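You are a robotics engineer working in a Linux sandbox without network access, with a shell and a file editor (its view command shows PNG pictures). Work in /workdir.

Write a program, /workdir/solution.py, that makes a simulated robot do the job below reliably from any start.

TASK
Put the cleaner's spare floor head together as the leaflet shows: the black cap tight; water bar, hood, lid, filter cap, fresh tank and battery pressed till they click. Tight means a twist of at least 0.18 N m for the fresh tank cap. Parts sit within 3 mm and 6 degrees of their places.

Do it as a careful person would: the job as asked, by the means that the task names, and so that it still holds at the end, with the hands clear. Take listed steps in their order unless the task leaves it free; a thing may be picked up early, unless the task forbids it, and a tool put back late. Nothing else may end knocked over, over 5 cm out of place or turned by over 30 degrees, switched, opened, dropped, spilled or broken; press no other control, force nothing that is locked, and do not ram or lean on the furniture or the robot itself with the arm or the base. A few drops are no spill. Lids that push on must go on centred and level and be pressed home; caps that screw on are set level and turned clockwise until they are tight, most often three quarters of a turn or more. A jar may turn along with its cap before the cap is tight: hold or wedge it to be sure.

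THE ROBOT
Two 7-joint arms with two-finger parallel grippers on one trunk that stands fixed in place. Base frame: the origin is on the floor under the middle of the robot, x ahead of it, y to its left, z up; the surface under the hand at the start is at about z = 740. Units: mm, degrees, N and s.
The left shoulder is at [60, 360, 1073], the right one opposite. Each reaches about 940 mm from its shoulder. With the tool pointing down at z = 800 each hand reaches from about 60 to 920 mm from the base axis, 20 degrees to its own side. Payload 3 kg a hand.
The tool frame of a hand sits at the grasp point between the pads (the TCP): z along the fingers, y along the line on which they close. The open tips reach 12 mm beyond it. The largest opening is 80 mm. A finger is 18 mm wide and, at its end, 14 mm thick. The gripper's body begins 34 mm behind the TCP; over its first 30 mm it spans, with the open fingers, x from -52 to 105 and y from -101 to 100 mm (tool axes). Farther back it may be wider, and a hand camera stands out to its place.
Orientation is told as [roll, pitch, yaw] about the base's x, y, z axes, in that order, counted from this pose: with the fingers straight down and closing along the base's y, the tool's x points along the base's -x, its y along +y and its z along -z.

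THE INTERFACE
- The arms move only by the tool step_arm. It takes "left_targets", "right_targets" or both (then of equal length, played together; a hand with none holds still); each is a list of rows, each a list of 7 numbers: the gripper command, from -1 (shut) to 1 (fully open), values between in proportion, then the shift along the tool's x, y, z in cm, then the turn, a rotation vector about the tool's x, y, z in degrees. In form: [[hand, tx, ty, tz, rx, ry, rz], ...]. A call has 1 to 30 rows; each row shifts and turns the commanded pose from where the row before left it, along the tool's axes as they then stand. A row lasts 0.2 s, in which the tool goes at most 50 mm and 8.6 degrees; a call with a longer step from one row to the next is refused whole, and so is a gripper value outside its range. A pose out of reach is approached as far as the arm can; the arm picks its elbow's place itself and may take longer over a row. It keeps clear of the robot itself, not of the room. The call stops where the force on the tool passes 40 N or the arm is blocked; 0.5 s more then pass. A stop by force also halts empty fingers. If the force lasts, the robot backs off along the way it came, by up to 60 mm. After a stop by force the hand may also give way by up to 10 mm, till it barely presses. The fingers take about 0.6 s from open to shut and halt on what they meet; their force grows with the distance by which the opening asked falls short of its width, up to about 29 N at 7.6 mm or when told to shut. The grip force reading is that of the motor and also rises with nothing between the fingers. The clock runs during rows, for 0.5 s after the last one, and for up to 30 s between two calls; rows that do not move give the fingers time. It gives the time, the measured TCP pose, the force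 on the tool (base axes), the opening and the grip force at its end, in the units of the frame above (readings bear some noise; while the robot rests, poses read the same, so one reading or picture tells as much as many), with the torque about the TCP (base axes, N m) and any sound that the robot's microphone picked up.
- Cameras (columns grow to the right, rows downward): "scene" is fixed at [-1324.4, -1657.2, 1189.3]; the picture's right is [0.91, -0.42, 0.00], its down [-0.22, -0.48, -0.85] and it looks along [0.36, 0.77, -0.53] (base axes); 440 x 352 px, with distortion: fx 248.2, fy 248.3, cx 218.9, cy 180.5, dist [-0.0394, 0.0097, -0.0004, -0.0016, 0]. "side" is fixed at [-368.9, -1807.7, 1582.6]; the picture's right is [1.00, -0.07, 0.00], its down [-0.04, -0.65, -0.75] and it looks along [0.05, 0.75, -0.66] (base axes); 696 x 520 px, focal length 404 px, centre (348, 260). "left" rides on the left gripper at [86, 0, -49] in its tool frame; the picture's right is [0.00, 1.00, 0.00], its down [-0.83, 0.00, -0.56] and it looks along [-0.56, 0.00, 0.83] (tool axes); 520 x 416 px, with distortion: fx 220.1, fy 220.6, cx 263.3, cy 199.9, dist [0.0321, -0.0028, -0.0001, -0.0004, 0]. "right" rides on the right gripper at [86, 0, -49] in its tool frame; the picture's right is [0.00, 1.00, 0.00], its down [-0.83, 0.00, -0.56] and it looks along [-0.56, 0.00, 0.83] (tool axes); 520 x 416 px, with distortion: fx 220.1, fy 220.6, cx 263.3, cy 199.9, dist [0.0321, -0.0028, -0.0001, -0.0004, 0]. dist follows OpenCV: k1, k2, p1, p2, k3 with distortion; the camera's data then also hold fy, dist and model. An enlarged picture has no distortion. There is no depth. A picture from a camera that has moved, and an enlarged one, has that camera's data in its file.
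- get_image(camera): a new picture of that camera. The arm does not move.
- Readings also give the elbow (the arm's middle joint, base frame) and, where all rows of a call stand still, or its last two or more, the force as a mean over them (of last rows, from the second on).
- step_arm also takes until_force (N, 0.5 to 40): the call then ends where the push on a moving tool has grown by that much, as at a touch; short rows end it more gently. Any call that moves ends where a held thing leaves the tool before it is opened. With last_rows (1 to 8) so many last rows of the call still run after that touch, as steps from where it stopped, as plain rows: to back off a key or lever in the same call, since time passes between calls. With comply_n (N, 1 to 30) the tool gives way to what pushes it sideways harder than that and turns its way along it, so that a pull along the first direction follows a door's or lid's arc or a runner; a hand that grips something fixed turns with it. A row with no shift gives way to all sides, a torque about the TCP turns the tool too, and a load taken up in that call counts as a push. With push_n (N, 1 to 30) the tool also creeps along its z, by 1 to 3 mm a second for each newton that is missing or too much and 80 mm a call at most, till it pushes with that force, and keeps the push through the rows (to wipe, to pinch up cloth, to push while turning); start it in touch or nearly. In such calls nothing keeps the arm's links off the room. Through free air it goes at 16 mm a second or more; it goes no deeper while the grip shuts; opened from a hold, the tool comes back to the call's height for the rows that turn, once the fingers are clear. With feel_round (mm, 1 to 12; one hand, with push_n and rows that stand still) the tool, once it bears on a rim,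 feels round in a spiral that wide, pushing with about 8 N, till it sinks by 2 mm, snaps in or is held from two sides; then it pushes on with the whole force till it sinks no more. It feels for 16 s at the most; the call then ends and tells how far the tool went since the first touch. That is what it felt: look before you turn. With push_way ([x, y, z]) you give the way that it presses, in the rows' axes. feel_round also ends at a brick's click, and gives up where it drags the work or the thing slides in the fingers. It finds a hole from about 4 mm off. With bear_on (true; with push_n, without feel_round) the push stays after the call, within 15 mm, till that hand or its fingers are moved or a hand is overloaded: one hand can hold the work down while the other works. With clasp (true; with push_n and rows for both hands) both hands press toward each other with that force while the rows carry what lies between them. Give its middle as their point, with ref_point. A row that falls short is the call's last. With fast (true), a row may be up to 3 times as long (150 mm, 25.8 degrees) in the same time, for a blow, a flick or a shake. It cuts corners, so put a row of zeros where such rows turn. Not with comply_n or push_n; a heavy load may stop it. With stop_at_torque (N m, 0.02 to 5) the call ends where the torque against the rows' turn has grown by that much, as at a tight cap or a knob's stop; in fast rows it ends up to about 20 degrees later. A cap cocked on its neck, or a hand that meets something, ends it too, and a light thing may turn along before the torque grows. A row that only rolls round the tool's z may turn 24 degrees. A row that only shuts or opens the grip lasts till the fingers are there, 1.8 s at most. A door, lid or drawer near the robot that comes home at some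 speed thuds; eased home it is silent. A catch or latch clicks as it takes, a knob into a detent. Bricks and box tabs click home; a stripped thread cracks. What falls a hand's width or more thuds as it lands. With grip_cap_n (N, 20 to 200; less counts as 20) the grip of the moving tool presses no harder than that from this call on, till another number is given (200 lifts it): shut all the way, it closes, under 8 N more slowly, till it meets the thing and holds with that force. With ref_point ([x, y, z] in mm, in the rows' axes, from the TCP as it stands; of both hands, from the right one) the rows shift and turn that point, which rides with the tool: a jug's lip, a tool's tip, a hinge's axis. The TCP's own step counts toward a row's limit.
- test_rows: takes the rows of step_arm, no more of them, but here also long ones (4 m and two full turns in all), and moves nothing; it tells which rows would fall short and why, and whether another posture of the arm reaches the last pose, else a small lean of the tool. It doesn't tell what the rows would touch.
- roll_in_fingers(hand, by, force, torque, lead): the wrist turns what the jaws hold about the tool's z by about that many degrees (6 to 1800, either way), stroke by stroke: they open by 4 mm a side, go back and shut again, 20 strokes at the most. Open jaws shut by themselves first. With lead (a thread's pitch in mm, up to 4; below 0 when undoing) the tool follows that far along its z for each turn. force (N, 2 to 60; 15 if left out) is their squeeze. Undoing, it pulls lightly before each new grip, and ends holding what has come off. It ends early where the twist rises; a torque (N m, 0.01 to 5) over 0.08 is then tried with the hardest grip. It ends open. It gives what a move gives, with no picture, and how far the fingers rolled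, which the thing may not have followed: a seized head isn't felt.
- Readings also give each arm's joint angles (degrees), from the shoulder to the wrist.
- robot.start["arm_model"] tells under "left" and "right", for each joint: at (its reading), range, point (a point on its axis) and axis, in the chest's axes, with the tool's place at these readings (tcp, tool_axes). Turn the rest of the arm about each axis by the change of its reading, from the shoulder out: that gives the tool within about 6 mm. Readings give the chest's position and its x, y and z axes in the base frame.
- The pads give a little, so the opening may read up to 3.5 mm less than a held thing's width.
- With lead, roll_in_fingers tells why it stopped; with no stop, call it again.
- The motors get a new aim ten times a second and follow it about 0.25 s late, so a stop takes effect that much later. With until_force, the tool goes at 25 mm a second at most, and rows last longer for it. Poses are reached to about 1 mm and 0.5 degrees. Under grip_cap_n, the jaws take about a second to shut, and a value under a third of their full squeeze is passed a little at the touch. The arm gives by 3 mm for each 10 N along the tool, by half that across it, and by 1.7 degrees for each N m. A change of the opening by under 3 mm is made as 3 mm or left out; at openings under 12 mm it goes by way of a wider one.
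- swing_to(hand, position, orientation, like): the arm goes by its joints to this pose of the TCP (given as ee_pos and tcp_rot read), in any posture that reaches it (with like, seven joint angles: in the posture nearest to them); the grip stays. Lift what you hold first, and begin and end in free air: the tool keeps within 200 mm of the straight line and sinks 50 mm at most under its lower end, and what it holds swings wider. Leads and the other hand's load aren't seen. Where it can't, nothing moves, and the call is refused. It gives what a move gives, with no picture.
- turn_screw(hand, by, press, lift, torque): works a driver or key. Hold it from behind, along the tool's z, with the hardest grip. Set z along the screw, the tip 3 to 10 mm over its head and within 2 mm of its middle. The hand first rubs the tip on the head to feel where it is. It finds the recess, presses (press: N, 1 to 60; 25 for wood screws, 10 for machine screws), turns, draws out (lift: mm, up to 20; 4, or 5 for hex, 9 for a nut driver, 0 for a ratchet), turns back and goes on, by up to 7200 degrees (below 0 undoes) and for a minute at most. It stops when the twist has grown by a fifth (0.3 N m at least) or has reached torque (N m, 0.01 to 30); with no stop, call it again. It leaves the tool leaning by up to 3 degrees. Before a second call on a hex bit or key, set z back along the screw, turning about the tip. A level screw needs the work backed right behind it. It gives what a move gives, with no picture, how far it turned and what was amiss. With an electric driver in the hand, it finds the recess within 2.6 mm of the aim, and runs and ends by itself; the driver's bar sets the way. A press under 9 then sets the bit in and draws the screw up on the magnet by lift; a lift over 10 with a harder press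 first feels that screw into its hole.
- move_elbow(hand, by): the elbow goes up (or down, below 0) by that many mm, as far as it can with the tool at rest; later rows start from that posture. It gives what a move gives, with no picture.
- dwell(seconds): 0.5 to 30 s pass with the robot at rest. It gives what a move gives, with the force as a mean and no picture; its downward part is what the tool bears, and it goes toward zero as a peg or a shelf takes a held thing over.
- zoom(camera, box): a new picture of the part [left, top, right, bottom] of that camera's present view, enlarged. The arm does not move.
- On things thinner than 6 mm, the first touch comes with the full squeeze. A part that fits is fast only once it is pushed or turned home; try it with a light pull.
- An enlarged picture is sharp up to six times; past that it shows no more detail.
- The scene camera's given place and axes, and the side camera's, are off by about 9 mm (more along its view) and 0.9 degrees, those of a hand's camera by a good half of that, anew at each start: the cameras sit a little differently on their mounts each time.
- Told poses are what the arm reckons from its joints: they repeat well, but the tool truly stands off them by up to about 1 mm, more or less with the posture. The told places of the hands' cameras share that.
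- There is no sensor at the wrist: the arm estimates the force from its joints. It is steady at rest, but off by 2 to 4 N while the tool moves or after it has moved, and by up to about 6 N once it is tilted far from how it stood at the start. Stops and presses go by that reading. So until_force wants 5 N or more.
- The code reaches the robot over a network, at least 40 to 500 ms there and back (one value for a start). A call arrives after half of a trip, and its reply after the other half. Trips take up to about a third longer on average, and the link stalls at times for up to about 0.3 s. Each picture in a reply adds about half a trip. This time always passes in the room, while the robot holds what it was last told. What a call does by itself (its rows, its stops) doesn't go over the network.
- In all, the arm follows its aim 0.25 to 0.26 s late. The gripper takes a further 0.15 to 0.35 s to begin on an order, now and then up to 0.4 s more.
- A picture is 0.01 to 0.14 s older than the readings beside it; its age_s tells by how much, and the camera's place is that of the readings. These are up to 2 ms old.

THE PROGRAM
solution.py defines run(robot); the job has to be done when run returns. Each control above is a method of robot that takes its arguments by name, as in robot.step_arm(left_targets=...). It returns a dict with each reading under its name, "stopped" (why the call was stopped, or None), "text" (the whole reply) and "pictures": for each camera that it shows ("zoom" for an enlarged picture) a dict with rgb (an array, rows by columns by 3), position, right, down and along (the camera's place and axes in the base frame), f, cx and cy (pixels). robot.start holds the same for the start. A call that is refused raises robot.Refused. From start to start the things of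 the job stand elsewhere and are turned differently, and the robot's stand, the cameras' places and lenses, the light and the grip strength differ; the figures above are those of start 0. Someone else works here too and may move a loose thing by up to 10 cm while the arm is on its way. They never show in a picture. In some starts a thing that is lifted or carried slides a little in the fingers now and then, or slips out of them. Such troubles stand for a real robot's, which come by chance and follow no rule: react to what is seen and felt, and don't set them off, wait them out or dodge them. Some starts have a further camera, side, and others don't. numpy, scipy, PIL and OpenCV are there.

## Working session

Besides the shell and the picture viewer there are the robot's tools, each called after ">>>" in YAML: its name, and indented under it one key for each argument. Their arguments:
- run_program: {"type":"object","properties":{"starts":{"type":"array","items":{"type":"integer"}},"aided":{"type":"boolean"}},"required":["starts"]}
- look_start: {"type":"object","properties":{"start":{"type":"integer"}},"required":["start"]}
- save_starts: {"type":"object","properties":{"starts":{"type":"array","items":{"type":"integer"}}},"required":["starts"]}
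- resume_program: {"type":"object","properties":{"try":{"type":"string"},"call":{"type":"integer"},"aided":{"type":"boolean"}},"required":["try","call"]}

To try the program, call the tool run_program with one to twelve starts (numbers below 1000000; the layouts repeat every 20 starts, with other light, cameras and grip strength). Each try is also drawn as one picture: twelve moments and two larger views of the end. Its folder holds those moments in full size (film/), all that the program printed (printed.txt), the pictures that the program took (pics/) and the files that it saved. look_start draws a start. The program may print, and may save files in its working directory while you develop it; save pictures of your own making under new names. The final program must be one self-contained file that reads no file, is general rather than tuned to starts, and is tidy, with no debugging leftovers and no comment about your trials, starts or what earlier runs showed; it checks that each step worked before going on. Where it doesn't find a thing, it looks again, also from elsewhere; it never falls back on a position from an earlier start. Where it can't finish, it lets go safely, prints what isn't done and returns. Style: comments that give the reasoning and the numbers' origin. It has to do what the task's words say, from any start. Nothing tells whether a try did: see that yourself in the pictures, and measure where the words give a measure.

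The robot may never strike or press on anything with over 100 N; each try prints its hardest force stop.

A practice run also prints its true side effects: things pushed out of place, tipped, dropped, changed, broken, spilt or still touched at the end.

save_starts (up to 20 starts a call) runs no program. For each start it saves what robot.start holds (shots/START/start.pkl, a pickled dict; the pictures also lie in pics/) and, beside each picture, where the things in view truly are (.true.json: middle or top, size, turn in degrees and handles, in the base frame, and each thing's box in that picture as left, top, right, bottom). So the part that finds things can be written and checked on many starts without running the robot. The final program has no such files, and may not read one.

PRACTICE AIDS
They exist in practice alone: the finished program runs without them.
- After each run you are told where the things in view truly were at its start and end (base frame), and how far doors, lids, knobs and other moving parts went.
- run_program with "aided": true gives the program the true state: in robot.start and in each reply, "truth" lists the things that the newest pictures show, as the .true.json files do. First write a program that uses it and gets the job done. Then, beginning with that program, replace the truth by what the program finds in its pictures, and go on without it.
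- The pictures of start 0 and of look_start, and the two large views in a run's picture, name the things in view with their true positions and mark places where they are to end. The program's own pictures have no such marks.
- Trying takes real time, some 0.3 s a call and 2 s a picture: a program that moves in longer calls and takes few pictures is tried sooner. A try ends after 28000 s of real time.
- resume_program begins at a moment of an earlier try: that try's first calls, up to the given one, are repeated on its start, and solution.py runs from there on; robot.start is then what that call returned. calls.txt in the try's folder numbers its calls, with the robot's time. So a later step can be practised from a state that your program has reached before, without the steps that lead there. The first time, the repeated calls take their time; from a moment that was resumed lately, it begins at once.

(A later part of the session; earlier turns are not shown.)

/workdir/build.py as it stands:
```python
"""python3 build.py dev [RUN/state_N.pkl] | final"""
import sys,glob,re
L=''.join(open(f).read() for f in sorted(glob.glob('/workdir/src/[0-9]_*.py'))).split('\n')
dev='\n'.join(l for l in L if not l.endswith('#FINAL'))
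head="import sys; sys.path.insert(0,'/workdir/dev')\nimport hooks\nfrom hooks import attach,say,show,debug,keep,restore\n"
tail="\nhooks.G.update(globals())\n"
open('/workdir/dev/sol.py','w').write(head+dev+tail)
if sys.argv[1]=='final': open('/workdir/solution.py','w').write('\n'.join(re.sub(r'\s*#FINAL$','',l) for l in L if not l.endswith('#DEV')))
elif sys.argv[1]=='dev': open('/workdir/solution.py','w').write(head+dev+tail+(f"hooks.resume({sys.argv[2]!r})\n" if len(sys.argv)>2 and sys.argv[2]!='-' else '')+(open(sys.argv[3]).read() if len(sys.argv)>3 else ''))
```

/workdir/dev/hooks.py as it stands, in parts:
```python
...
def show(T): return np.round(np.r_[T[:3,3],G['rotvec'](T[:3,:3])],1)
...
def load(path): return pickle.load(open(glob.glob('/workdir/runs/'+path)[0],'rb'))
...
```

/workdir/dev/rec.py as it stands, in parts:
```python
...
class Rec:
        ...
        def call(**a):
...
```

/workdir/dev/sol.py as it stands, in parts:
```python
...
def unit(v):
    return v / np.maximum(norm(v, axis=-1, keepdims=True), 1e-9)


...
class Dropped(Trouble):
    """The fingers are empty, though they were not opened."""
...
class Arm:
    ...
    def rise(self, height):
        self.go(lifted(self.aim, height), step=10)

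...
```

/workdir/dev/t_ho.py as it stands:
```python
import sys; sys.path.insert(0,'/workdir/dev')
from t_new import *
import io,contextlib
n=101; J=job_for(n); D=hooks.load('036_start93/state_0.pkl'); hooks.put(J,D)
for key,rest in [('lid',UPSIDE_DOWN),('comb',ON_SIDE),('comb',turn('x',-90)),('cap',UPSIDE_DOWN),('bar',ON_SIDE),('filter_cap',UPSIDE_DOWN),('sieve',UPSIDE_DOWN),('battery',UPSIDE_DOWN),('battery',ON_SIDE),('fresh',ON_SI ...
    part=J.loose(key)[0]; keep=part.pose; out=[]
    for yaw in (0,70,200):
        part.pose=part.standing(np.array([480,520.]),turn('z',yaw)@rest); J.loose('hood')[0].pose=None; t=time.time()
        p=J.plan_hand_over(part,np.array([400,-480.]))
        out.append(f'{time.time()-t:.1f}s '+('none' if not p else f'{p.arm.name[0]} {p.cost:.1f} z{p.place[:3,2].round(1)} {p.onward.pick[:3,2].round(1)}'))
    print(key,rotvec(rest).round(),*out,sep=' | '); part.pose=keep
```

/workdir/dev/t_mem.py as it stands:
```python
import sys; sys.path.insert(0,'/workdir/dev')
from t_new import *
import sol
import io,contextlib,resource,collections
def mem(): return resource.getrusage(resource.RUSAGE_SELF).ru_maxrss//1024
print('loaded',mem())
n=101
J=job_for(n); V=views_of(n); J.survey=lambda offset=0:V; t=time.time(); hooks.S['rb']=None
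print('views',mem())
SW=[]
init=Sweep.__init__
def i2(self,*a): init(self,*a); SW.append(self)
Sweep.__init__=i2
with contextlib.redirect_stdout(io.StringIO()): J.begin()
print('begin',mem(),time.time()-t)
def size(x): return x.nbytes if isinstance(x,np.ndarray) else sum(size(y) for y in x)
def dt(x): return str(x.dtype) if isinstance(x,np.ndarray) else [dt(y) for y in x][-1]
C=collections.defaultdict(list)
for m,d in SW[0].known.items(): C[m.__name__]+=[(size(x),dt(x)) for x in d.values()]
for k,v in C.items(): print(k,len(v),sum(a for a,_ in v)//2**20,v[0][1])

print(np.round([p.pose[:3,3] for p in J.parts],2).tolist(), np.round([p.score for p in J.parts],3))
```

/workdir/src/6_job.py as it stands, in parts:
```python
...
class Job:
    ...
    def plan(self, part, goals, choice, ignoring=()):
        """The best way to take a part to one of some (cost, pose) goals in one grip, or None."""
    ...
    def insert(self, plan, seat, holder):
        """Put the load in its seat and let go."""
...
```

```bash
cd /workdir && cat src/1_geometry.py src/3_vision.py
```

```text
"""Assemble the cleaner's spare floor head.

Every thing of the job has a small solid model. The hand cameras find the things by matching the models'
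edges and colours, and the same models tell where the hand has room. Each part is sighted from close by,
gripped, measured in the fingers together with its seat, lowered until it touches, and then proved: by
its click, by the twist that it bears, or by another look. What goes wrong is looked at and tried again.

Units are mm, degrees and N. A pose is a 4 x 4 matrix, in the base frame unless said otherwise.
"""
import re
from contextlib import suppress
from dataclasses import dataclass, replace
from functools import cached_property

import cv2
import numpy as np
from numpy.linalg import inv, norm
from scipy.spatial import cKDTree
from scipy.spatial.transform import Rotation

# ---------------------------------------------------------------------------------------------- geometry

TABLE = 740.0                       # height of the work top, from the task
TRAY = 4.0                          # a tray's floor lies this much higher
UP = np.array([0, 0, 1.0])
LEVEL = np.eye(3)
DOWN = np.diag([-1.0, 1, -1])       # the tool's axes with the fingers straight down
CORNERS = np.array([[i, j, k] for i in (0, 1) for j in (0, 1) for k in (0, 1)])


def turn(axes, degrees):
    return Rotation.from_euler(axes, degrees, degrees=True).as_matrix()


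def spin(vector):
    """Rotation matrix of a rotation vector in degrees."""
    return cv2.Rodrigues(np.radians(np.asarray(vector, float)))[0]


def rotvec(rotation):
    return Rotation.from_matrix(rotation).as_rotvec(degrees=True)


def unit(v):
    return v / np.maximum(norm(v, axis=-1, keepdims=True), 1e-9)


def swing(a, b):
    """The shortest rotation, as a vector, that takes the direction a to b."""
    across = np.cross(a, b)
    return unit(across) * np.degrees(np.arctan2(norm(across), np.dot(a, b)))


def pose(position=(0, 0, 0), rotation=LEVEL):
    matrix = np.eye(4)
    matrix[:3, :3], matrix[:3, 3] = rotation, position
    return matrix


def nudge(step):
    """The pose of a shift (step[:3]) and a rotation vector (step[3:6])."""
    return pose(step[:3], spin(step[3:6]))


def shifted(place, by):
    return pose(place[:3, 3] + by, place[:3, :3])


def lifted(place, height):
    return shifted(place, UP * height)


def apply(place, points):
    return np.asarray(points, float) @ place[:3, :3].T + place[:3, 3]


def distance(a, b):
    return norm(a[:3, 3] - b[:3, 3])


def angle(a, b):
    return norm(rotvec(a[:3, :3].T @ b[:3, :3]))


# ------------------------------------------------------------------------------------------------ vision

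# A colour is (brightness, red over green, green over blue), all as logarithms, so that shade changes
# only the first. The wooden top fills most of a view and so gives each camera's colour cast.
WOOD = np.array([.26, .37])
COLOURS = dict(
    slate=(4.1, 0, -.02), steel=(4.4, .02, .01), lid=(4.2, .02, 0), black=(3.7, .02, 0), base=(3.8, .01, 0),
    tyre=(4.55, .03, .02), mesh=(4.2, .03, 0), grey=(4.8, -.01, -.01), smoke=(4.65, .01, .05),
    white=(5.1, .02, .04), hub=(5.0, .03, .04), fleece=(5.1, 0, .03), milk=(5.1, .02, -.03), paper=(5.0, .03, .07),
    teal=(4.3, -.7, 0), blue=(4.5, -.37, -.39), orange=(4.3, .6, .6), yellow=(4.4, .17, .9), red=(4.55, .9, .11),
    green=(4.55, -.65, .49))


def remembered(count):
    """Keeps so many of a method's latest results in its object's dictionary 'known'."""
    def wrap(method):
        def recall(self, *arguments):
            known = self.known.setdefault(method, {})
            known[arguments] = known.pop(arguments) if arguments in known else method(self, *arguments)
            if len(known) > count:
                del known[next(iter(known))]
            return known[arguments]
        return recall
    return wrap


def sample(image, pixels):
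    return cv2.remap(image, np.asarray(pixels, np.float32), None, cv2.INTER_LINEAR)


class View:
    """A picture, with its camera's pose and lens."""

    def __init__(self, picture, place=None, cast=(0, 0)):
        self.rgb, self.pose, self.cast = picture['rgb'], place, cast
        self.focus = np.array([picture['f'], picture.get('fy', picture['f'])])
        self.centre = np.array([picture['cx'], picture['cy']])
        self.distortion = picture.get('dist', [0] * 5)
        self.size = np.array(self.rgb.shape[1::-1])
        self.free = np.ones(self.rgb.shape[:2], np.uint8)       # 0 where the hand is in the way
        self.known = {}

    @property
    def eye(self):
        return self.pose[:3, 3]

    def local(self, points):
        return (np.asarray(points, float) - self.eye) @ self.pose[:3, :3]

    def project(self, points):
        local = self.local(points)
        depth = np.maximum(local[..., 2], 1e-3)
        x, y = local[..., 0] / depth, local[..., 1] / depth
        k1, k2, p1, p2, k3 = self.distortion
        if k1:
            r = np.minimum(x * x + y * y, 4)        # the lens polynomial holds only near the picture
            gain = 1 + r * (k1 + r * (k2 + r * k3))
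            x, y = x * gain + 2 * p1 * x * y + p2 * (r + 2 * x * x), y * gain + p1 * (r + 2 * y * y) + 2 * p2 * x * y
        return np.stack([x, y], -1) * self.focus + self.centre

    def inside(self, pixels, margin=0):
        return ((pixels >= margin) & (pixels <= self.size - 1 - margin)).all(-1)

    def is_free(self, pixels):
        column, row = pixels.round().astype(int).T
        return self.free[row, column] > 0

    def blank(self, points):
        """Leave out what the hull of the points hides."""
        points = points[self.local(points)[:, 2] > 1]
        if len(points):
            cv2.fillConvexPoly(self.free, cv2.convexHull(self.project(points).round().astype(np.int32)), 0)

    @cached_property
    def smooth(self):
        return cv2.GaussianBlur(self.rgb.astype(np.float32), (0, 0), .7)

    @cached_property
    def contrast(self):
        """What edges are sought in: log brightness and two log colour ratios, with dark grain damped."""
        return np.log(self.smooth + 20) @ np.float32([[.33, 1.2, 0], [.34, -1.2, -1.2], [.33, 0, 1.2]])

    @cached_property
    def tones(self):
        return np.log(self.smooth + 8) @ np.float32([[1 / 3, 1, 0], [1 / 3, -1, 1], [1 / 3, 0, -1]])

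    def colour_cast(self):
        """How far the commonest tint near that of wood is off it, found by mean shift."""
        tints, mode = self.tones[self.free > 0][:, 1:], WOOD + .04
        for width in (.1, .08, .06, .05, .04, .04, .04):
            weights = np.exp(-((tints - mode) ** 2).sum(1) / 2 / width ** 2)
            mode = np.average(tints, 0, weights * (tints.sum(1) > mode.sum() - .15) + 1e-12)   # the trays are paler
        return mode - WOOD

    def tint_along(self, tint):
        """Each pixel's tint along a given one, and across it."""
        a, b = unit(np.array(tint))
        tints = self.tones[..., 1:] - self.cast
        return tints @ [a, b], tints @ [b, -a]

    @cached_property
    def ground(self):
        """How well each pixel passes for wood or tray, plus a little for anything else."""
        along, across = self.tint_along(WOOD)
        return .05 + np.exp(-(((along - np.clip(along, .15, .5)) / .04) ** 2 + (across / .045) ** 2
                              + ((self.tones[..., 0] - 4.65) / .5) ** 2) / 2)

    @remembered(4)
    def likeness(self, colour):
        """From 0 to 1 for each pixel: how much better it passes for this colour than for the ground."""
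        brightness, *tint = COLOURS[colour]
        strength, darker = norm(tint), self.tones[..., 0] - brightness
        if strength < .2:
            miss = (((self.tones[..., 1:] - self.cast - tint) / .05) ** 2).sum(-1) + (darker / .35) ** 2
        else:
            # Gloss pales a strong colour, but pale orange would be wood.
            along, across = self.tint_along(tint)
            allowed = np.clip(along, strength * (.8 if colour == 'orange' else .45), 2 * strength)
            miss = ((along - allowed) / .06) ** 2 + (across / (.04 + .12 * abs(along))) ** 2 + (darker / .8) ** 2
        like = np.exp(-miss / 2)
        return (like / (like + self.ground)).astype(np.float32)

    def depth_map(self, points, cell):
        """The distance to the nearest of the points, in square cells of so many pixels."""
        pixels = self.project(points)
        seen = self.inside(pixels)
        column, row = (pixels[seen] / cell).astype(int).T
        width, height = (self.size / cell).astype(int) + 1
        nearest = np.full(width * height, 1e4, np.float32)
        np.minimum.at(nearest, row * width + column, norm(points[seen] - self.eye, axis=1).astype(np.float32))
        return nearest.reshape(height, width)

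    def cover(self, points):
        """A depth map, in cells of 2 pixels, of a sparse cloud whose points are spread to 2.5 mm."""
        points = points[self.local(points)[:, 2] > 20]
        spread = 2.5 * self.focus[0] / self.local(points)[:, 2] / 2
        spread = np.ceil(1.3 ** np.ceil(np.log(spread) / np.log(1.3))).astype(int)     # a few sizes do
        nearest = self.depth_map(points[:0], 2)
        for size in np.unique(spread):
            depths = self.depth_map(points[spread == size], 2)
            nearest = np.minimum(nearest, cv2.erode(depths, np.ones((size, size), np.uint8)))
        return nearest

    def visible_edges(self, model, place, cover=None):
        """The model's edge points, about 4 pixels apart, that nothing hides: itself, the cover or the hand."""
        points, sight = apply(place, model.edge), apply(inv(place), self.eye) - model.edge
        pixels, ranges, sight = self.project(points), norm(sight, axis=1), unit(sight)
        left, right = (model.left * sight).sum(1), (model.right * sight).sum(1)
        i = np.flatnonzero(np.where(model.sharp, np.maximum(left, right) > .03, left * right < 0)
                           & self.inside(pixels, 3) & (abs((model.tangent * sight).sum(1)) < .95))
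        if not len(i):
            return i
        scale = self.focus[0] / max(np.percentile(self.local(points[i])[:, 2], 10), 20)
        i, cell = i[::max(1, int(4 / scale))], 1.25 * model.step * scale
        own = cv2.dilate(self.depth_map(apply(place, model.skin - .4 * model.normal), cell),
                         cv2.getStructuringElement(cv2.MORPH_CROSS, (3, 3)))
        seen = self.is_free(pixels[i]) & (ranges[i] < own[tuple((pixels[i, ::-1] / cell).astype(int).T)] + 1)
        if cover is not None:
            seen &= ranges[i] < cover[tuple((pixels[i, ::-1] / 2).astype(int).T)] + 6
        return i[seen]

    def find_edges(self, points, tangents, reach, keep=10):
        """Search across each model edge, so many mm either way, for the strongest edges of the picture.
        Gives the direction of search in space, the finds' offsets and strengths, and the mm in a pixel."""
        pixels = self.project(points)
        slope = np.stack([self.project(points + step) - pixels for step in np.eye(3) * .1], -1) * 10
        along = unit(np.einsum('nij,nj->ni', slope, tangents))
        across = along[:, ::-1] * [1, -1]
        direction = np.einsum('ni,nij->nj', across, slope)
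        grain = 1 / norm(direction, axis=1)
        half = max(int(np.ceil(reach / np.median(grain))), 2) + 2
        steps = np.arange(-half, half + 1)
        line = pixels[:, None] + across[:, None] * steps[:, None]
        profile = sum(cv2.remap(self.contrast, (line + along[:, None] * side).astype(np.float32), None,
                                cv2.INTER_LINEAR, borderMode=cv2.BORDER_REPLICATE) for side in (-1.5, 0, 1.5)) / 3
        rise = norm(profile[:, 2:] - profile[:, :-2], axis=2)
        before, peak, after = rise[:, :-2], rise[:, 1:-1], rise[:, 2:]
        # A step of 6 % counts half; beyond that, contrast tells little more.
        strength = np.where((peak > before) & (peak >= after), peak ** 2 / (peak ** 2 + .06 ** 2), 0)
        offset = (steps[2:-2] + .5 * (before - after) / np.minimum(before - 2 * peak + after, -1e-6)) * grain[:, None]
        strength, offset = (np.pad(x, ((0, 0), (0, keep))) for x in (strength, np.where(strength > 0, offset, 0)))
        best = np.argsort(-strength, 1)[:, :keep]
        return unit(direction), np.take_along_axis(offset, best, 1), np.take_along_axis(strength, best, 1), grain


def balanced(groups):
    """Weights by which a thing's few end edges count nearly as much as its many long ones."""
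    weights = (np.bincount(groups)[groups] + 3.0) ** -.75
    return weights / weights.sum()


def agreement(slopes, offsets, strengths, weights, reach, tolerance):
    """A quick function that tells, for many trial moves at once, the share of edges that they meet."""
    some = slice(None, None, len(slopes) // 600 + 1)
    slopes, weights = slopes[some], weights[some] / weights[some].sum()
    grid = np.arange(-reach - tolerance, reach + tolerance, tolerance / 3)
    table = (strengths[some, :, None] * np.exp(-((offsets[some, :, None] - grid) / tolerance) ** 2 / 2)).max(1)

    def share(moves):
        cells = np.clip(((moves @ slopes.T - grid[0]) * 3 / tolerance + .5).astype(int), 0, len(grid) - 1)
        return table[np.arange(len(slopes)), cells] @ weights
    return share


def best_move(share, spread):
    """A random search, ever narrower about the best trials, with a slight liking for small moves."""
    def score(moves):
        return share(moves) - .004 * ((moves / spread) ** 2).sum(-1)
    random = np.random.default_rng(0)
    moves = random.normal(size=(3000, 6)) * spread * random.uniform(.2, 1.5, (3000, 1))
    moves = moves[np.argsort(-score(moves))[:24]]
    for width in (.4, .25, .15, .08):
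        trials = moves[:, None] + random.normal(size=(24, 60, 6)) * spread * width * np.linspace(0, 1.5, 60)[:, None]
        moves = trials[np.arange(24), score(trials).argmax(1)]
    return moves[score(moves).argmax()]


def refine(slopes, offsets, strengths, grain, spread, expected, widths):
    """Least squares with soft matches, over narrowing widths. Gives the move and how well each edge is met."""
    move, prior = np.zeros(len(spread)), np.diag(1 / np.square(spread))
    for width in widths:
        variance = width ** 2 + (grain / 2) ** 2
        match = strengths * np.exp(-(offsets - (slopes @ move)[:, None]) ** 2 / (2 * variance[:, None]))
        total = match.sum(1)
        # An edge may have no match at all (0.15); neighbours along an edge err together (0.1).
        weight = .1 * total / (total + .15) / variance
        target = (match * offsets).sum(1) / np.maximum(total, 1e-12)
        move = np.linalg.solve((slopes.T * weight) @ slopes + prior, slopes.T @ (weight * target) + prior @ expected)
    return move, match.max(1)


def model_edges(view, model, place, cover, reach):
    """find_edges for a model. Also gives the points, and their groups for weighing."""
    i = view.visible_edges(model, place, cover)
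    if len(i) < 8:
        return None
    points, sight = apply(place, model.edge[i]), apply(inv(place), view.eye) - model.edge[i]
    direction, offsets, strengths, grain = view.find_edges(points, model.tangent[i] @ place[:3, :3].T, reach)
    outline = (((model.left[i] * sight).sum(1) > 0) != ((model.right[i] * sight).sum(1) > 0)) & ~model.printed[i]
    if model.bold:
        # A bold colour has to end at the outline: that tells a comb's end from its teeth.
        outward = np.sign(((model.left[i] + model.right[i]) @ place[:3, :3].T * direction).sum(1))
        step = (outward * np.maximum(2.5 * grain, 1))[:, None]
        beside = (points[:, None] + direction[:, None] * at[..., None] for at in (offsets - step, offsets + step))
        inner, outer = (sample(view.likeness(model.bold), view.project(side)) for side in beside)
        coloured = outline & (model.edge_colour[i] == model.bold)
        strengths[coloured] *= np.clip(.25 + 1.5 * (inner - outer), .2, 1)[coloured]
    return points, direction, offsets, strengths, grain, model.group[i] + 6 * outline


def fit(things, views, spread, reach, fine, hiding=None, frame=None):
    """Lay things, (model, pose) pairs that move as one, on the pictures' edges.

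    spread is how far they may be off (x, y, z and turns about them, in the given frame), reach how far
    edges are sought, fine the last matching width, and hiding a cloud of what may stand before them.
    Gives the move, to be put before their poses, and the share of edges met: about a half to three
    quarters for a thing that is there, a quarter or less by chance."""
    model, place = things[0]
    frame = pose(apply(place, model.middle)) if frame is None else frame
    # A seventh unknown lets the model grow by its own error, a quarter mm, which would else read as depth.
    spread, moved, move = np.r_[spread, .25 / norm(model.size)], np.zeros(7), np.eye(4)
    covers = [None if hiding is None else view.cover(hiding) for view in views]
    tolerance = max(reach / 8, 1.5 * fine)
    for stage, span in enumerate((reach, 2.5 * tolerance, 3 * fine)):
        rows = []
        for view, cover in zip(views, covers):
            for model, place in things:
                found = model_edges(view, model, move @ place, cover, span)
                if found:
                    points, direction, *finds = found
                    turning = np.radians(np.cross(points - frame[:3, 3], direction))
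                    growing = ((points - apply(move @ place, model.middle)) * direction).sum(1)
                    rows.append((np.c_[direction @ frame[:3, :3], turning @ frame[:3, :3], growing], *finds))
        if not rows:
            return move, 0.0
        slopes, offsets, strengths, grain, groups = map(np.concatenate, zip(*rows))
        if stage == 0:
            share = agreement(slopes[:, :6], offsets, strengths, balanced(groups), reach, tolerance)
            step = best_move(share, spread[:6])
        else:
            step, met = refine(slopes, offsets, strengths, grain, spread, -moved, np.linspace(span / 3, fine, 4))
        moved[:6] += step[:6]
        move = frame @ nudge(step) @ inv(frame) @ move
    return move, met @ balanced(groups)


def colour_match(model, place, views, region=True):
    """From 0 to 1: how well the pictures show the model's colours, over a region of its skin.
    Small patches count by the root of their area, so that a stripe or a band matters."""
    some = np.flatnonzero(np.broadcast_to(region, len(model.skin)))
    some = some[::len(some) // 700 + 1]
    points, normals, sums = apply(place, model.skin[some]), model.normal[some] @ place[:3, :3].T, {}
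    for view in views:
        pixels, facing = view.project(points), (unit(view.eye - points) * normals).sum(1)
        i = np.flatnonzero(view.inside(pixels, 1) & (facing > 0))
        if len(i):
            cell = 2.5 * view.focus[0] / max(view.local(points[i])[:, 2].mean(), 20)
            nearest = view.depth_map(apply(place, model.skin), cell)[tuple((pixels[i, ::-1] / cell).astype(int).T)]
            i = i[(norm(points[i] - view.eye, axis=1) < nearest + 5) & view.is_free(pixels[i])]
        for colour in set(model.colour[some[i]]):
            j = i[model.colour[some[i]] == colour]
            like = view.likeness(colour)[tuple(pixels[j, ::-1].round().astype(int).T)]
            sums[colour] = sums.get(colour, 0) + np.array([like @ facing[j], facing[j].sum()])
    total = sum(area ** .5 for _, area in sums.values()) + 1e-9
    return sum(like / area ** .5 for like, area in sums.values()) / total


class Sweep:
    """Pictures from above, laid onto level planes over a stretch of the table. What truly lies in a plane
    falls on the same cells in all of them, so a model can be slid over the stack to find its like."""
    CELL, PLANES_APART = 3.0, 6.0

    def __init__(self, views, low, high):
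        self.views, self.low = views, np.array(low, float)
        self.xy = np.stack(np.meshgrid(*(np.arange(a, b, self.CELL) for a, b in zip(low, high)), indexing='ij'), -1)
        self.shape, self.known = self.xy.shape[:2], {}

    @remembered(2)
    def grain(self, colour):
        """Each view's edges as complex numbers of twice their angle, so that dark-light and light-dark are
        alike. Given a colour, only its outline counts, and no pattern within."""
        grains = []
        for view in self.views:
            image = .5 * view.likeness(colour) if colour else view.contrast
            dx, dy = (np.atleast_3d(cv2.Sobel(image, -1, *order, scale=.25)) for order in ((1, 0), (0, 1)))
            edges = ((dx + 1j * dy) ** 2).sum(-1)
            edges /= abs(edges) + .1 ** 2
            blur = max(.6, 1.3 * view.focus[0] / (view.eye[2] - TABLE))
            grains.append(cv2.GaussianBlur(np.dstack([edges.real, edges.imag]).astype(np.float32), (0, 0), blur))
        return grains

    @remembered(4)
    def plane(self, level):
        """Each view's pixels for the cells of a plane, and its say there: the steeper, the more."""
        points = np.dstack([self.xy, np.full(self.shape, TABLE + level * self.PLANES_APART)])
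        pixels = [view.project(points).astype(np.float32) for view in self.views]
        says = [sample(view.free.astype(np.float32), at) * (unit(view.eye - points)[..., 2] ** 4).astype(np.float32)
                for view, at in zip(self.views, pixels)]
        return pixels, says / (sum(says) + .05)

    @remembered(24)
    def edges(self, level, colour):
        total = 0
        for grain, pixels, say in zip(self.grain(colour), *self.plane(level)):
            edges = sample(grain, pixels) @ np.complex64([1, 1j])
            normal = np.sqrt(edges)
            x, y = (d[..., 0] * normal.real + d[..., 1] * normal.imag for d in np.gradient(pixels, axis=(0, 1)))
            total = total + say * abs(edges) * (x + 1j * y) ** 2 / (x * x + y * y + 1e-9)
        return total

    @remembered(24)
    def likeness(self, level, colour):
        return sum(say * sample(view.likeness(colour), pixels)
                   for view, pixels, say in zip(self.views, *self.plane(level)))

    def covered(self, points, margin=0):
        """The cells under the hull of the points, and a margin of so many round it."""
        cells = ((points[:, :2] - self.low) / self.CELL).round().astype(np.int32)
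        mask = cv2.fillConvexPoly(np.zeros(self.shape, np.uint8), cv2.convexHull(cells[:, ::-1].copy()), 1)
        return cv2.dilate(mask, np.ones((2 * margin + 1,) * 2)) > 0

    def scan(self, model, rest, floor, yaws):
        """Slide the model, resting so at this height, over all cells in each yaw of a range. Gives the
        best score for each cell, and a function for the pose that goes with it."""
        skin = model.skin @ rest.T
        foot = np.r_[(skin.min(0) + skin.max(0))[:2] / 2, skin[:, 2].min() - floor]
        skin, edge, tangent = skin - foot, model.edge @ rest.T - foot, model.tangent @ rest.T
        radius = norm(skin[:, :2], axis=1).max()

        # Of what shows from above, 90 edge points and 50 of the skin stand for the model.
        def column(points):
            return tuple((points[:, :2] / 2 + radius / 2 + 2).round().astype(int).T)
        top = np.zeros((int(radius) + 6,) * 2)
        np.maximum.at(top, column(skin), skin[:, 2])
        left, right = model.left @ rest[2], model.right @ rest[2]
        lines = np.flatnonzero(np.where(model.sharp, np.maximum(left, right) > .3, (left > 0) != (right > 0))
                               & ~model.printed & (abs(tangent[:, 2]) < .6) & (edge[:, 2] < floor + 130)
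                               & (edge[:, 2] > cv2.erode(top, np.ones((3, 3)))[column(edge)] - 1))
        lines = lines[np.searchsorted(np.cumsum(balanced(model.group[lines])), np.linspace(.005, .995, 90))]
        faces = np.flatnonzero((model.normal @ rest[2] > .3) & (skin[:, 2] > top[column(skin)] - 3 - model.step)
                               & (skin[:, 2] < floor + 130))
        faces = np.random.default_rng(0).choice(faces, 50)
        margin, padded = int(radius / self.CELL) + 2, {}

        def under(point, layer, colour):
            level = round((point[2] - TABLE) / self.PLANES_APART)
            key = layer, level, colour
            if key not in padded:
                padded[key] = np.pad(layer(level, colour), margin)
            i, j = (point[:2] / self.CELL).round().astype(int) + margin
            return padded[key][i:i + self.shape[0], j:j + self.shape[1]]
        best, best_yaw = np.full(self.shape, -1.0), np.zeros(self.shape)
        step = np.clip(230 / radius, 2, 12)        # the model's rim moves 4 mm from one yaw to the next
        for yaw in np.linspace(*yaws, int(np.ptp(yaws) / step) + 1, endpoint=False):
            turned = turn('z', yaw).T
            normals = (-(tangent[lines] @ turned @ [1, -1j, 0]) ** 2).astype(np.complex64)
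            edges = np.max([sum(under(point, self.edges, c) * n for point, n in zip(edge[lines] @ turned, normals)).real
                            for c in {None, model.bold}], 0)
            colours = sum(under(point, self.likeness, c) for point, c in zip(skin[faces] @ turned, model.colour[faces]))
            score = edges / len(lines) * (colours / len(faces) + .2)
            best_yaw[score > best], best = yaw, np.maximum(best, score)
        return best, lambda i, j: pose([*self.xy[i, j], 0], turn('z', best_yaw[i, j])) @ pose(-foot, rest)


# The hand camera in the tool frame as the task gives it, and the ends of the straight edges of a finger
# that it sees, with the fingers shut.
MOUNT = pose((86, 0, -49), turn('xyz', [-34.23, 0, 90]))
FINGER_EDGES = np.array([
    [(6.8, 2.1, 11), (8.1, 11.9, 10.4)], [(9.3, 9.2, 9), (9.55, 9.15, -4)],
    [(7.5, 7.75, -6.4), (-8, 7.75, -6.4)], [(-8.05, 2, -5.9), (-8.1, 6.5, -6)],
    [(9.35, 14.2, 7.5), (9.45, 14.2, -4.5)], [(9.55, 15.5, -6.35), (10.85, 23.5, -20.3)],
    [(-8.25, 7.75, -6.45), (-9, 12.95, -15.45)], [(11.05, 25, -23), (11.05, 25.05, -29)]])


def find_mount(shots):
    """Where the camera truly sits on the hand, from (view, opening) pairs that show the fingers. It may be
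    some 6 mm and 0.6 degrees off its given place, far more than the seats allow. Also gives the share met."""
    def finds(mount, reach):
        rows = []
        for view, opening in shots:
            starts, ends = (np.r_[x, x * [1, -1, 1]] for x in (FINGER_EDGES + [0, opening / 2, 0]).transpose(1, 0, 2))
            points = np.concatenate([starts + t * (ends - starts) for t in np.linspace(.05, .95, 10)])
            view.pose = mount
            seen = view.inside(view.project(points), 3)
            direction, *rest = view.find_edges(points[seen], np.tile(unit(ends - starts), (10, 1))[seen], reach, 14)
            direction = direction @ mount[:3, :3]
            rows.append((-np.c_[direction, np.radians(np.cross(view.local(points[seen]), direction))], *rest))
        return [np.concatenate(x) for x in zip(*rows)]
    slopes, offsets, strengths, _ = finds(MOUNT, 22)
    shifts = np.stack(np.meshgrid(*[np.arange(-19.5, 20, 1.5)] * 3), -1).reshape(-1, 3)
    share = agreement(slopes[:, :3], offsets, strengths, np.ones(len(slopes)), 22, 1.0)
    mount = MOUNT @ pose(shifts[share(shifts).argmax()])
    for reach, widths in ((3, (1.5, 1.2, 1, 1)), (2, (.8, .6, .5, .5)), (1.5, (.5, .4, .3)),
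                          (1, (.3, .2, .15)), (1, (.15, .1, .1, .1))):
        given = inv(mount) @ MOUNT
        step, met = refine(*finds(mount, reach), [6] * 3 + [.6] * 3, np.r_[given[:3, 3], rotvec(given[:3, :3])], widths)
        mount = mount @ nudge(step)
    return mount, met.mean()
```

```bash
cd /workdir && python3 build.py dev - && (timeout 500 python3 dev/t_mem.py; timeout 400 python3 dev/t_ho.py) 2>&1 | cut -c1-420; nproc
```

```text
loaded 117
views 180
begin 364 21.422857522964478
edges 24 20 complex64
grain 2 19 float32
plane 4 30 float32
likeness 24 10 float32
[[517.96, 59.32, 739.97], [737.69, 26.61, 742.01], [500.47, 451.17, 744.42], [339.75, -214.4, 744.19], [379.51, 308.69, 767.66], [456.71, 308.92, 767.61], [602.12, -353.6, 744.78], [419.97, -233.43, 744.98], [419.85, -167.61, 744.29], [517.19, 308.59, 742.39], [559.53, 312.48, 743.2], [410.3, -297.96, 744.38], [491.26, -169.82, 743.72], [599.48, -265.09, 744.86], [493.61, -258.83, 744.0], [474.41, -352.61, 744.19], [
lid | [180.   0.   0.] | 2.9s l 2.4 z[ 0. -1.  0.] [-0.  1. -0.] | 2.9s l 2.4 z[ 0. -1.  0.] [-0.  1. -0.] | 2.9s l 2.4 z[ 0. -1.  0.] [-0.  1. -0.]
comb | [90.  0.  0.] | 0.8s l 13.2 z[ 0.  -0.7 -0.7] [ 0.   0.7 -0.7] | 0.8s l 13.2 z[ 0.  -0.7 -0.7] [ 0.   0.7 -0.7] | 0.8s l 13.2 z[ 0.  -0.7 -0.7] [ 0.   0.7 -0.7]
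comb | [-90.   0.   0.] | 0.8s l 13.2 z[-0.  -0.7 -0.7] [-0.   0.7 -0.7] | 0.8s l 13.2 z[ 0.  -0.7 -0.7] [ 0.   0.7 -0.7] | 0.8s l 13.2 z[ 0.  -0.7 -0.7] [ 0.   0.7 -0.7]
cap | [180.   0.   0.] | 7.3s l 2.4 z[-0. -1. -0.] [-0.  1.  0.] | 7.3s l 2.4 z[-0. -1. -0.] [-0.  1.  0.] | 7.4s l 2.4 z[-0. -1. -0.] [-0.  1.  0.]
bar | [90.  0.  0.] | 0.6s l 12.8 z[ 0.2 -0.7 -0.7] [ 0.2  0.7 -0.7] | 0.8s l 12.9 z[ 0.2 -0.7 -0.7] [ 0.2  0.7 -0.7] | 0.5s l 12.8 z[ 0.2 -0.7 -0.7] [ 0.2  0.7 -0.7]
filter_cap | [180.   0.   0.] | 7.7s l 2.4 z[-0. -1. -0.] [-0.  1.  0.] | 7.8s l 2.4 z[-0. -1. -0.] [-0.  1.  0.] | 7.8s l 2.4 z[-0. -1. -0.] [-0.  1.  0.]
sieve | [180.   0.   0.] | 7.0s l 3.6 z[-0. -1. -0.] [-0.  1.  0.] | 6.8s l 3.6 z[-0. -1. -0.] [-0.  1.  0.] | 6.9s l 3.6 z[-0. -1. -0.] [-0.  1.  0.]
battery | [180.   0.   0.] | 1.5s l 2.4 z[ 0. -1. -0.] [-0.  1.  0.] | 1.5s l 2.4 z[ 0. -1. -0.] [-0.  1.  0.] | 1.6s l 2.4 z[ 0. -1. -0.] [-0.  1.  0.]
battery | [90.  0.  0.] | 3.5s none | 3.5s none | 3.9s none
fresh | [90.  0.  0.] | 1.1s none | 1.1s none | 1.1s none
fresh | [-90.   0.   0.] | 1.0s none | 1.0s none | 1.0s none
fresh | [ 0. 90.  0.] | 2.0s none | 1.9s none | 1.6s none
basket | [ 0. 90.  0.] | 4.4s none | 4.6s none | 3.0s none
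wheel | [  0. -68.   0.] | 11.9s none | 10.8s none | 11.7s none
2
```

```bash
cd /workdir && cat dev/rec.py | head -80; cat dev/summ.py; ls runs | tail -20
```

```text
"""recording wrapper round the robot, for practice only"""
import pickle,time,sys
class Rec:
    def __init__(s,robot,verbose=True):
        s._r=robot; s.start=robot.start; s.Refused=robot.Refused; s.log=[]; s.tag=''; s.state={k:v for k,v in robot.start.items() if k not in('pictures','text')}; s.verbose=verbose; s.n=0; s.calls=0; s.limit=1400; s.t0=time.time(); s.file=open('moves.txt','w')
    def __getattr__(s,name):
        f=getattr(s._r,name)
        def call(**a):
            s.calls+=1
            if s.calls>s.limit or time.time()-s.t0>4000: raise SystemExit('practice cap')
            r=f(**a); s.n+=1
            s.state.update({k:v for k,v in r.items() if k not in('pictures','text')})
            if name in('get_image','zoom'):
                h=a['camera']; st=s.state
                s.log.append(dict(hand=h,tag=s.tag,pic=r['pictures']['zoom' if name=='zoom' else h],zoom=name=='zoom',box=a.get('box'),call=s.n,truth=r.get('truth'),
                   **({k:st[h+'_'+v] for k,v in dict(pos='ee_pos',rot='tcp_rot',w='grip_width',q='joint angles').items()} if h in('left','right') else {}),
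                   both={g:(st[g+'_ee_pos'],st[g+'_tcp_rot']) for g in('left','right')}))
            elif name!='test_rows':
                h=a.get('hand') or ('left' if 'left_targets' in a else 'right')
                extra=[l for l in r['text'].split('\n') if not l.startswith(('stopped','time_s','left_','right_','chest','left joints','right joints')) and l.strip()]
                opt={k:v for k,v in a.items() if 'targets' not in k and k!='hand'}
                s.out(bool(opt or extra or r['stopped']),f"   #{s.n} {r['time_s']:.0f}s {name[:4]} {h[0]} {r[h+'_ee_pos']} {r[h+'_tcp_rot']} F{r[h+'_force']} T{r[h+'_torque']} w{r[h+'_grip_width']} g{r[h+'_finger_force']}",opt or '',('STOP '+str(r['stopped'])[:400 if 'limit' in r['stopped'] else 90]) if r['stopped'] else '',*extra, ('q'+str([round(x) for x in r[h+'_joint angles']])) if s.verbose==3 else '')
            return r
        return call
    def out(s,loud,*a):
        print(*a,file=s.file,flush=True)
        if loud and s.verbose>1: print(*a)
    def save(s): pickle.dump(s.log,open('recs.pkl','wb'))
"""short summary of dev runs: python3 dev/summ.py 025"""
import sys,glob,re
for d in sorted(glob.glob('/workdir/runs/'+sys.argv[1]+'*')):
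    try: L=open(d+'/moves.txt').read().split('\n')
    except OSError: print(d,'no log'); continue
    out=[]; key=''; low={}
    for l in L:
        w=l.split()
        if not w: continue
        if l.startswith('   #'):
            if 'pop' in l or 'thud' in l or 'crack' in l: out.append(f'{key}:{w[0]}'+l[l.index('heard'):][6:30].strip())
            if 'left the tool' in l and key!='foam': out.append(f'{key}:{w[0]}LEFT')
            if 'move ' in l[:22]: out.append(f'{key}:elbow')
            continue
        if len(w)>2 and w[2]=='cost': key=w[0]
        if w[0] in('TROUBLE','GAVE','ALL'): out.append('<'+l[:70]+'>')
        elif w[0] in('felt','again','chassis'): out.append(f'{key}:{l.strip()[:28]}')
        elif w[0]=='short' and float(w[1])>2.5: out.append(f'{key}:short{w[1]}')
        elif w[0] in('pushed','pressed') and w[-1]=='False': out.append(f'{key}:{l.strip()}')
        elif w[0]=='gap' and float(w[1])<3.5: out.append(f'{key}:{l.strip()}')
        elif w[0]=='turned': tw=l
        elif w[0] in('seen','held','seat','check','holder'):
            m=re.match(r' \w+ \[([^\]]*)\] ([\d.]+)',l); v=[float(x) for x in m[1].split()]; met=float(m[2])
            if met<.42: out.append(f'{key}:{w[0]}{met}')
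            n=sum(x*x for x in v[:3])**.5
            if w[0]=='check' and n>2.4 or w[0]=='held' and (n>2.5 or abs(v[4])>4): out.append(f'{key}:{w[0]}{v}')
    print(d.split('/')[-1],*out,[l for l in L if l.startswith(' turned')][-1:],sep=' | ')
034_start65
034_start67
034_start71
035_start77
035_start80
035_start82
035_start83
035_start86
035_start88
036_start80
036_start89
036_start90
036_start92
036_start93
036_start94
037_start80
038_start80
039_start92
039_start93
039_start94
```

```bash
cd /workdir && cat > dev/x_drop.py <<'EOF'
# practice harness: lets chosen parts fall once on their way, to exercise the recovery
import os,re
DROPS={0:['comb','lid','cap'],1:['bar','sieve','battery'],2:['roller','filter_cap','foam'],3:['wheel','basket','fresh'],4:['hood','float','lid'],5:['comb','dirty','cap']}
_n=int(re.findall(r'start(\d+)',os.getcwd())[-1]); _todo=list(DROPS[_n%6]); _insert=Job.insert
def _dropping(self,plan,seat,holder):
    if plan.part.key in _todo:
        _todo.remove(plan.part.key); arm=plan.arm; rng=np.random.default_rng(_n+len(_todo))
        arm.rise(rng.uniform(20,70))
        way=(plan.place-arm.aim)[:3,3]*[1,1,0]; step=unit(way)*rng.uniform(5,14)@arm.aim[:3,:3]
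        g=arm.opening/40-1; o=min(1,(arm.load.width+10)/40-1); row=[*(step/10).tolist(),0,0,0]
        say('TROUBLE injected drop',plan.part.key,show(arm.pose))
        self.rig.call('step_arm',**{arm.name+'_targets':[[g,*row]]+[[o,*row]]*4+[[g,0,0,0,0,0,0]]*5})
        arm.aim=arm.pose
        raise Dropped('it slipped from the fingers')
    return _insert(self,plan,seat,holder)
Job.insert=_dropping
EOF
sed -i 's/s.limit=1400/s.limit=1900/; s/s.t0>4000/s.t0>6000/' dev/rec.py
python3 build.py dev - dev/x_drop.py && cd /tmp && mkdir -p start5 && cd start5 && python3 -c "
import sys; sys.path.insert(0,'/workdir'); import solution; print(solution._todo)"
```

```text
['comb', 'dirty', 'cap']
```

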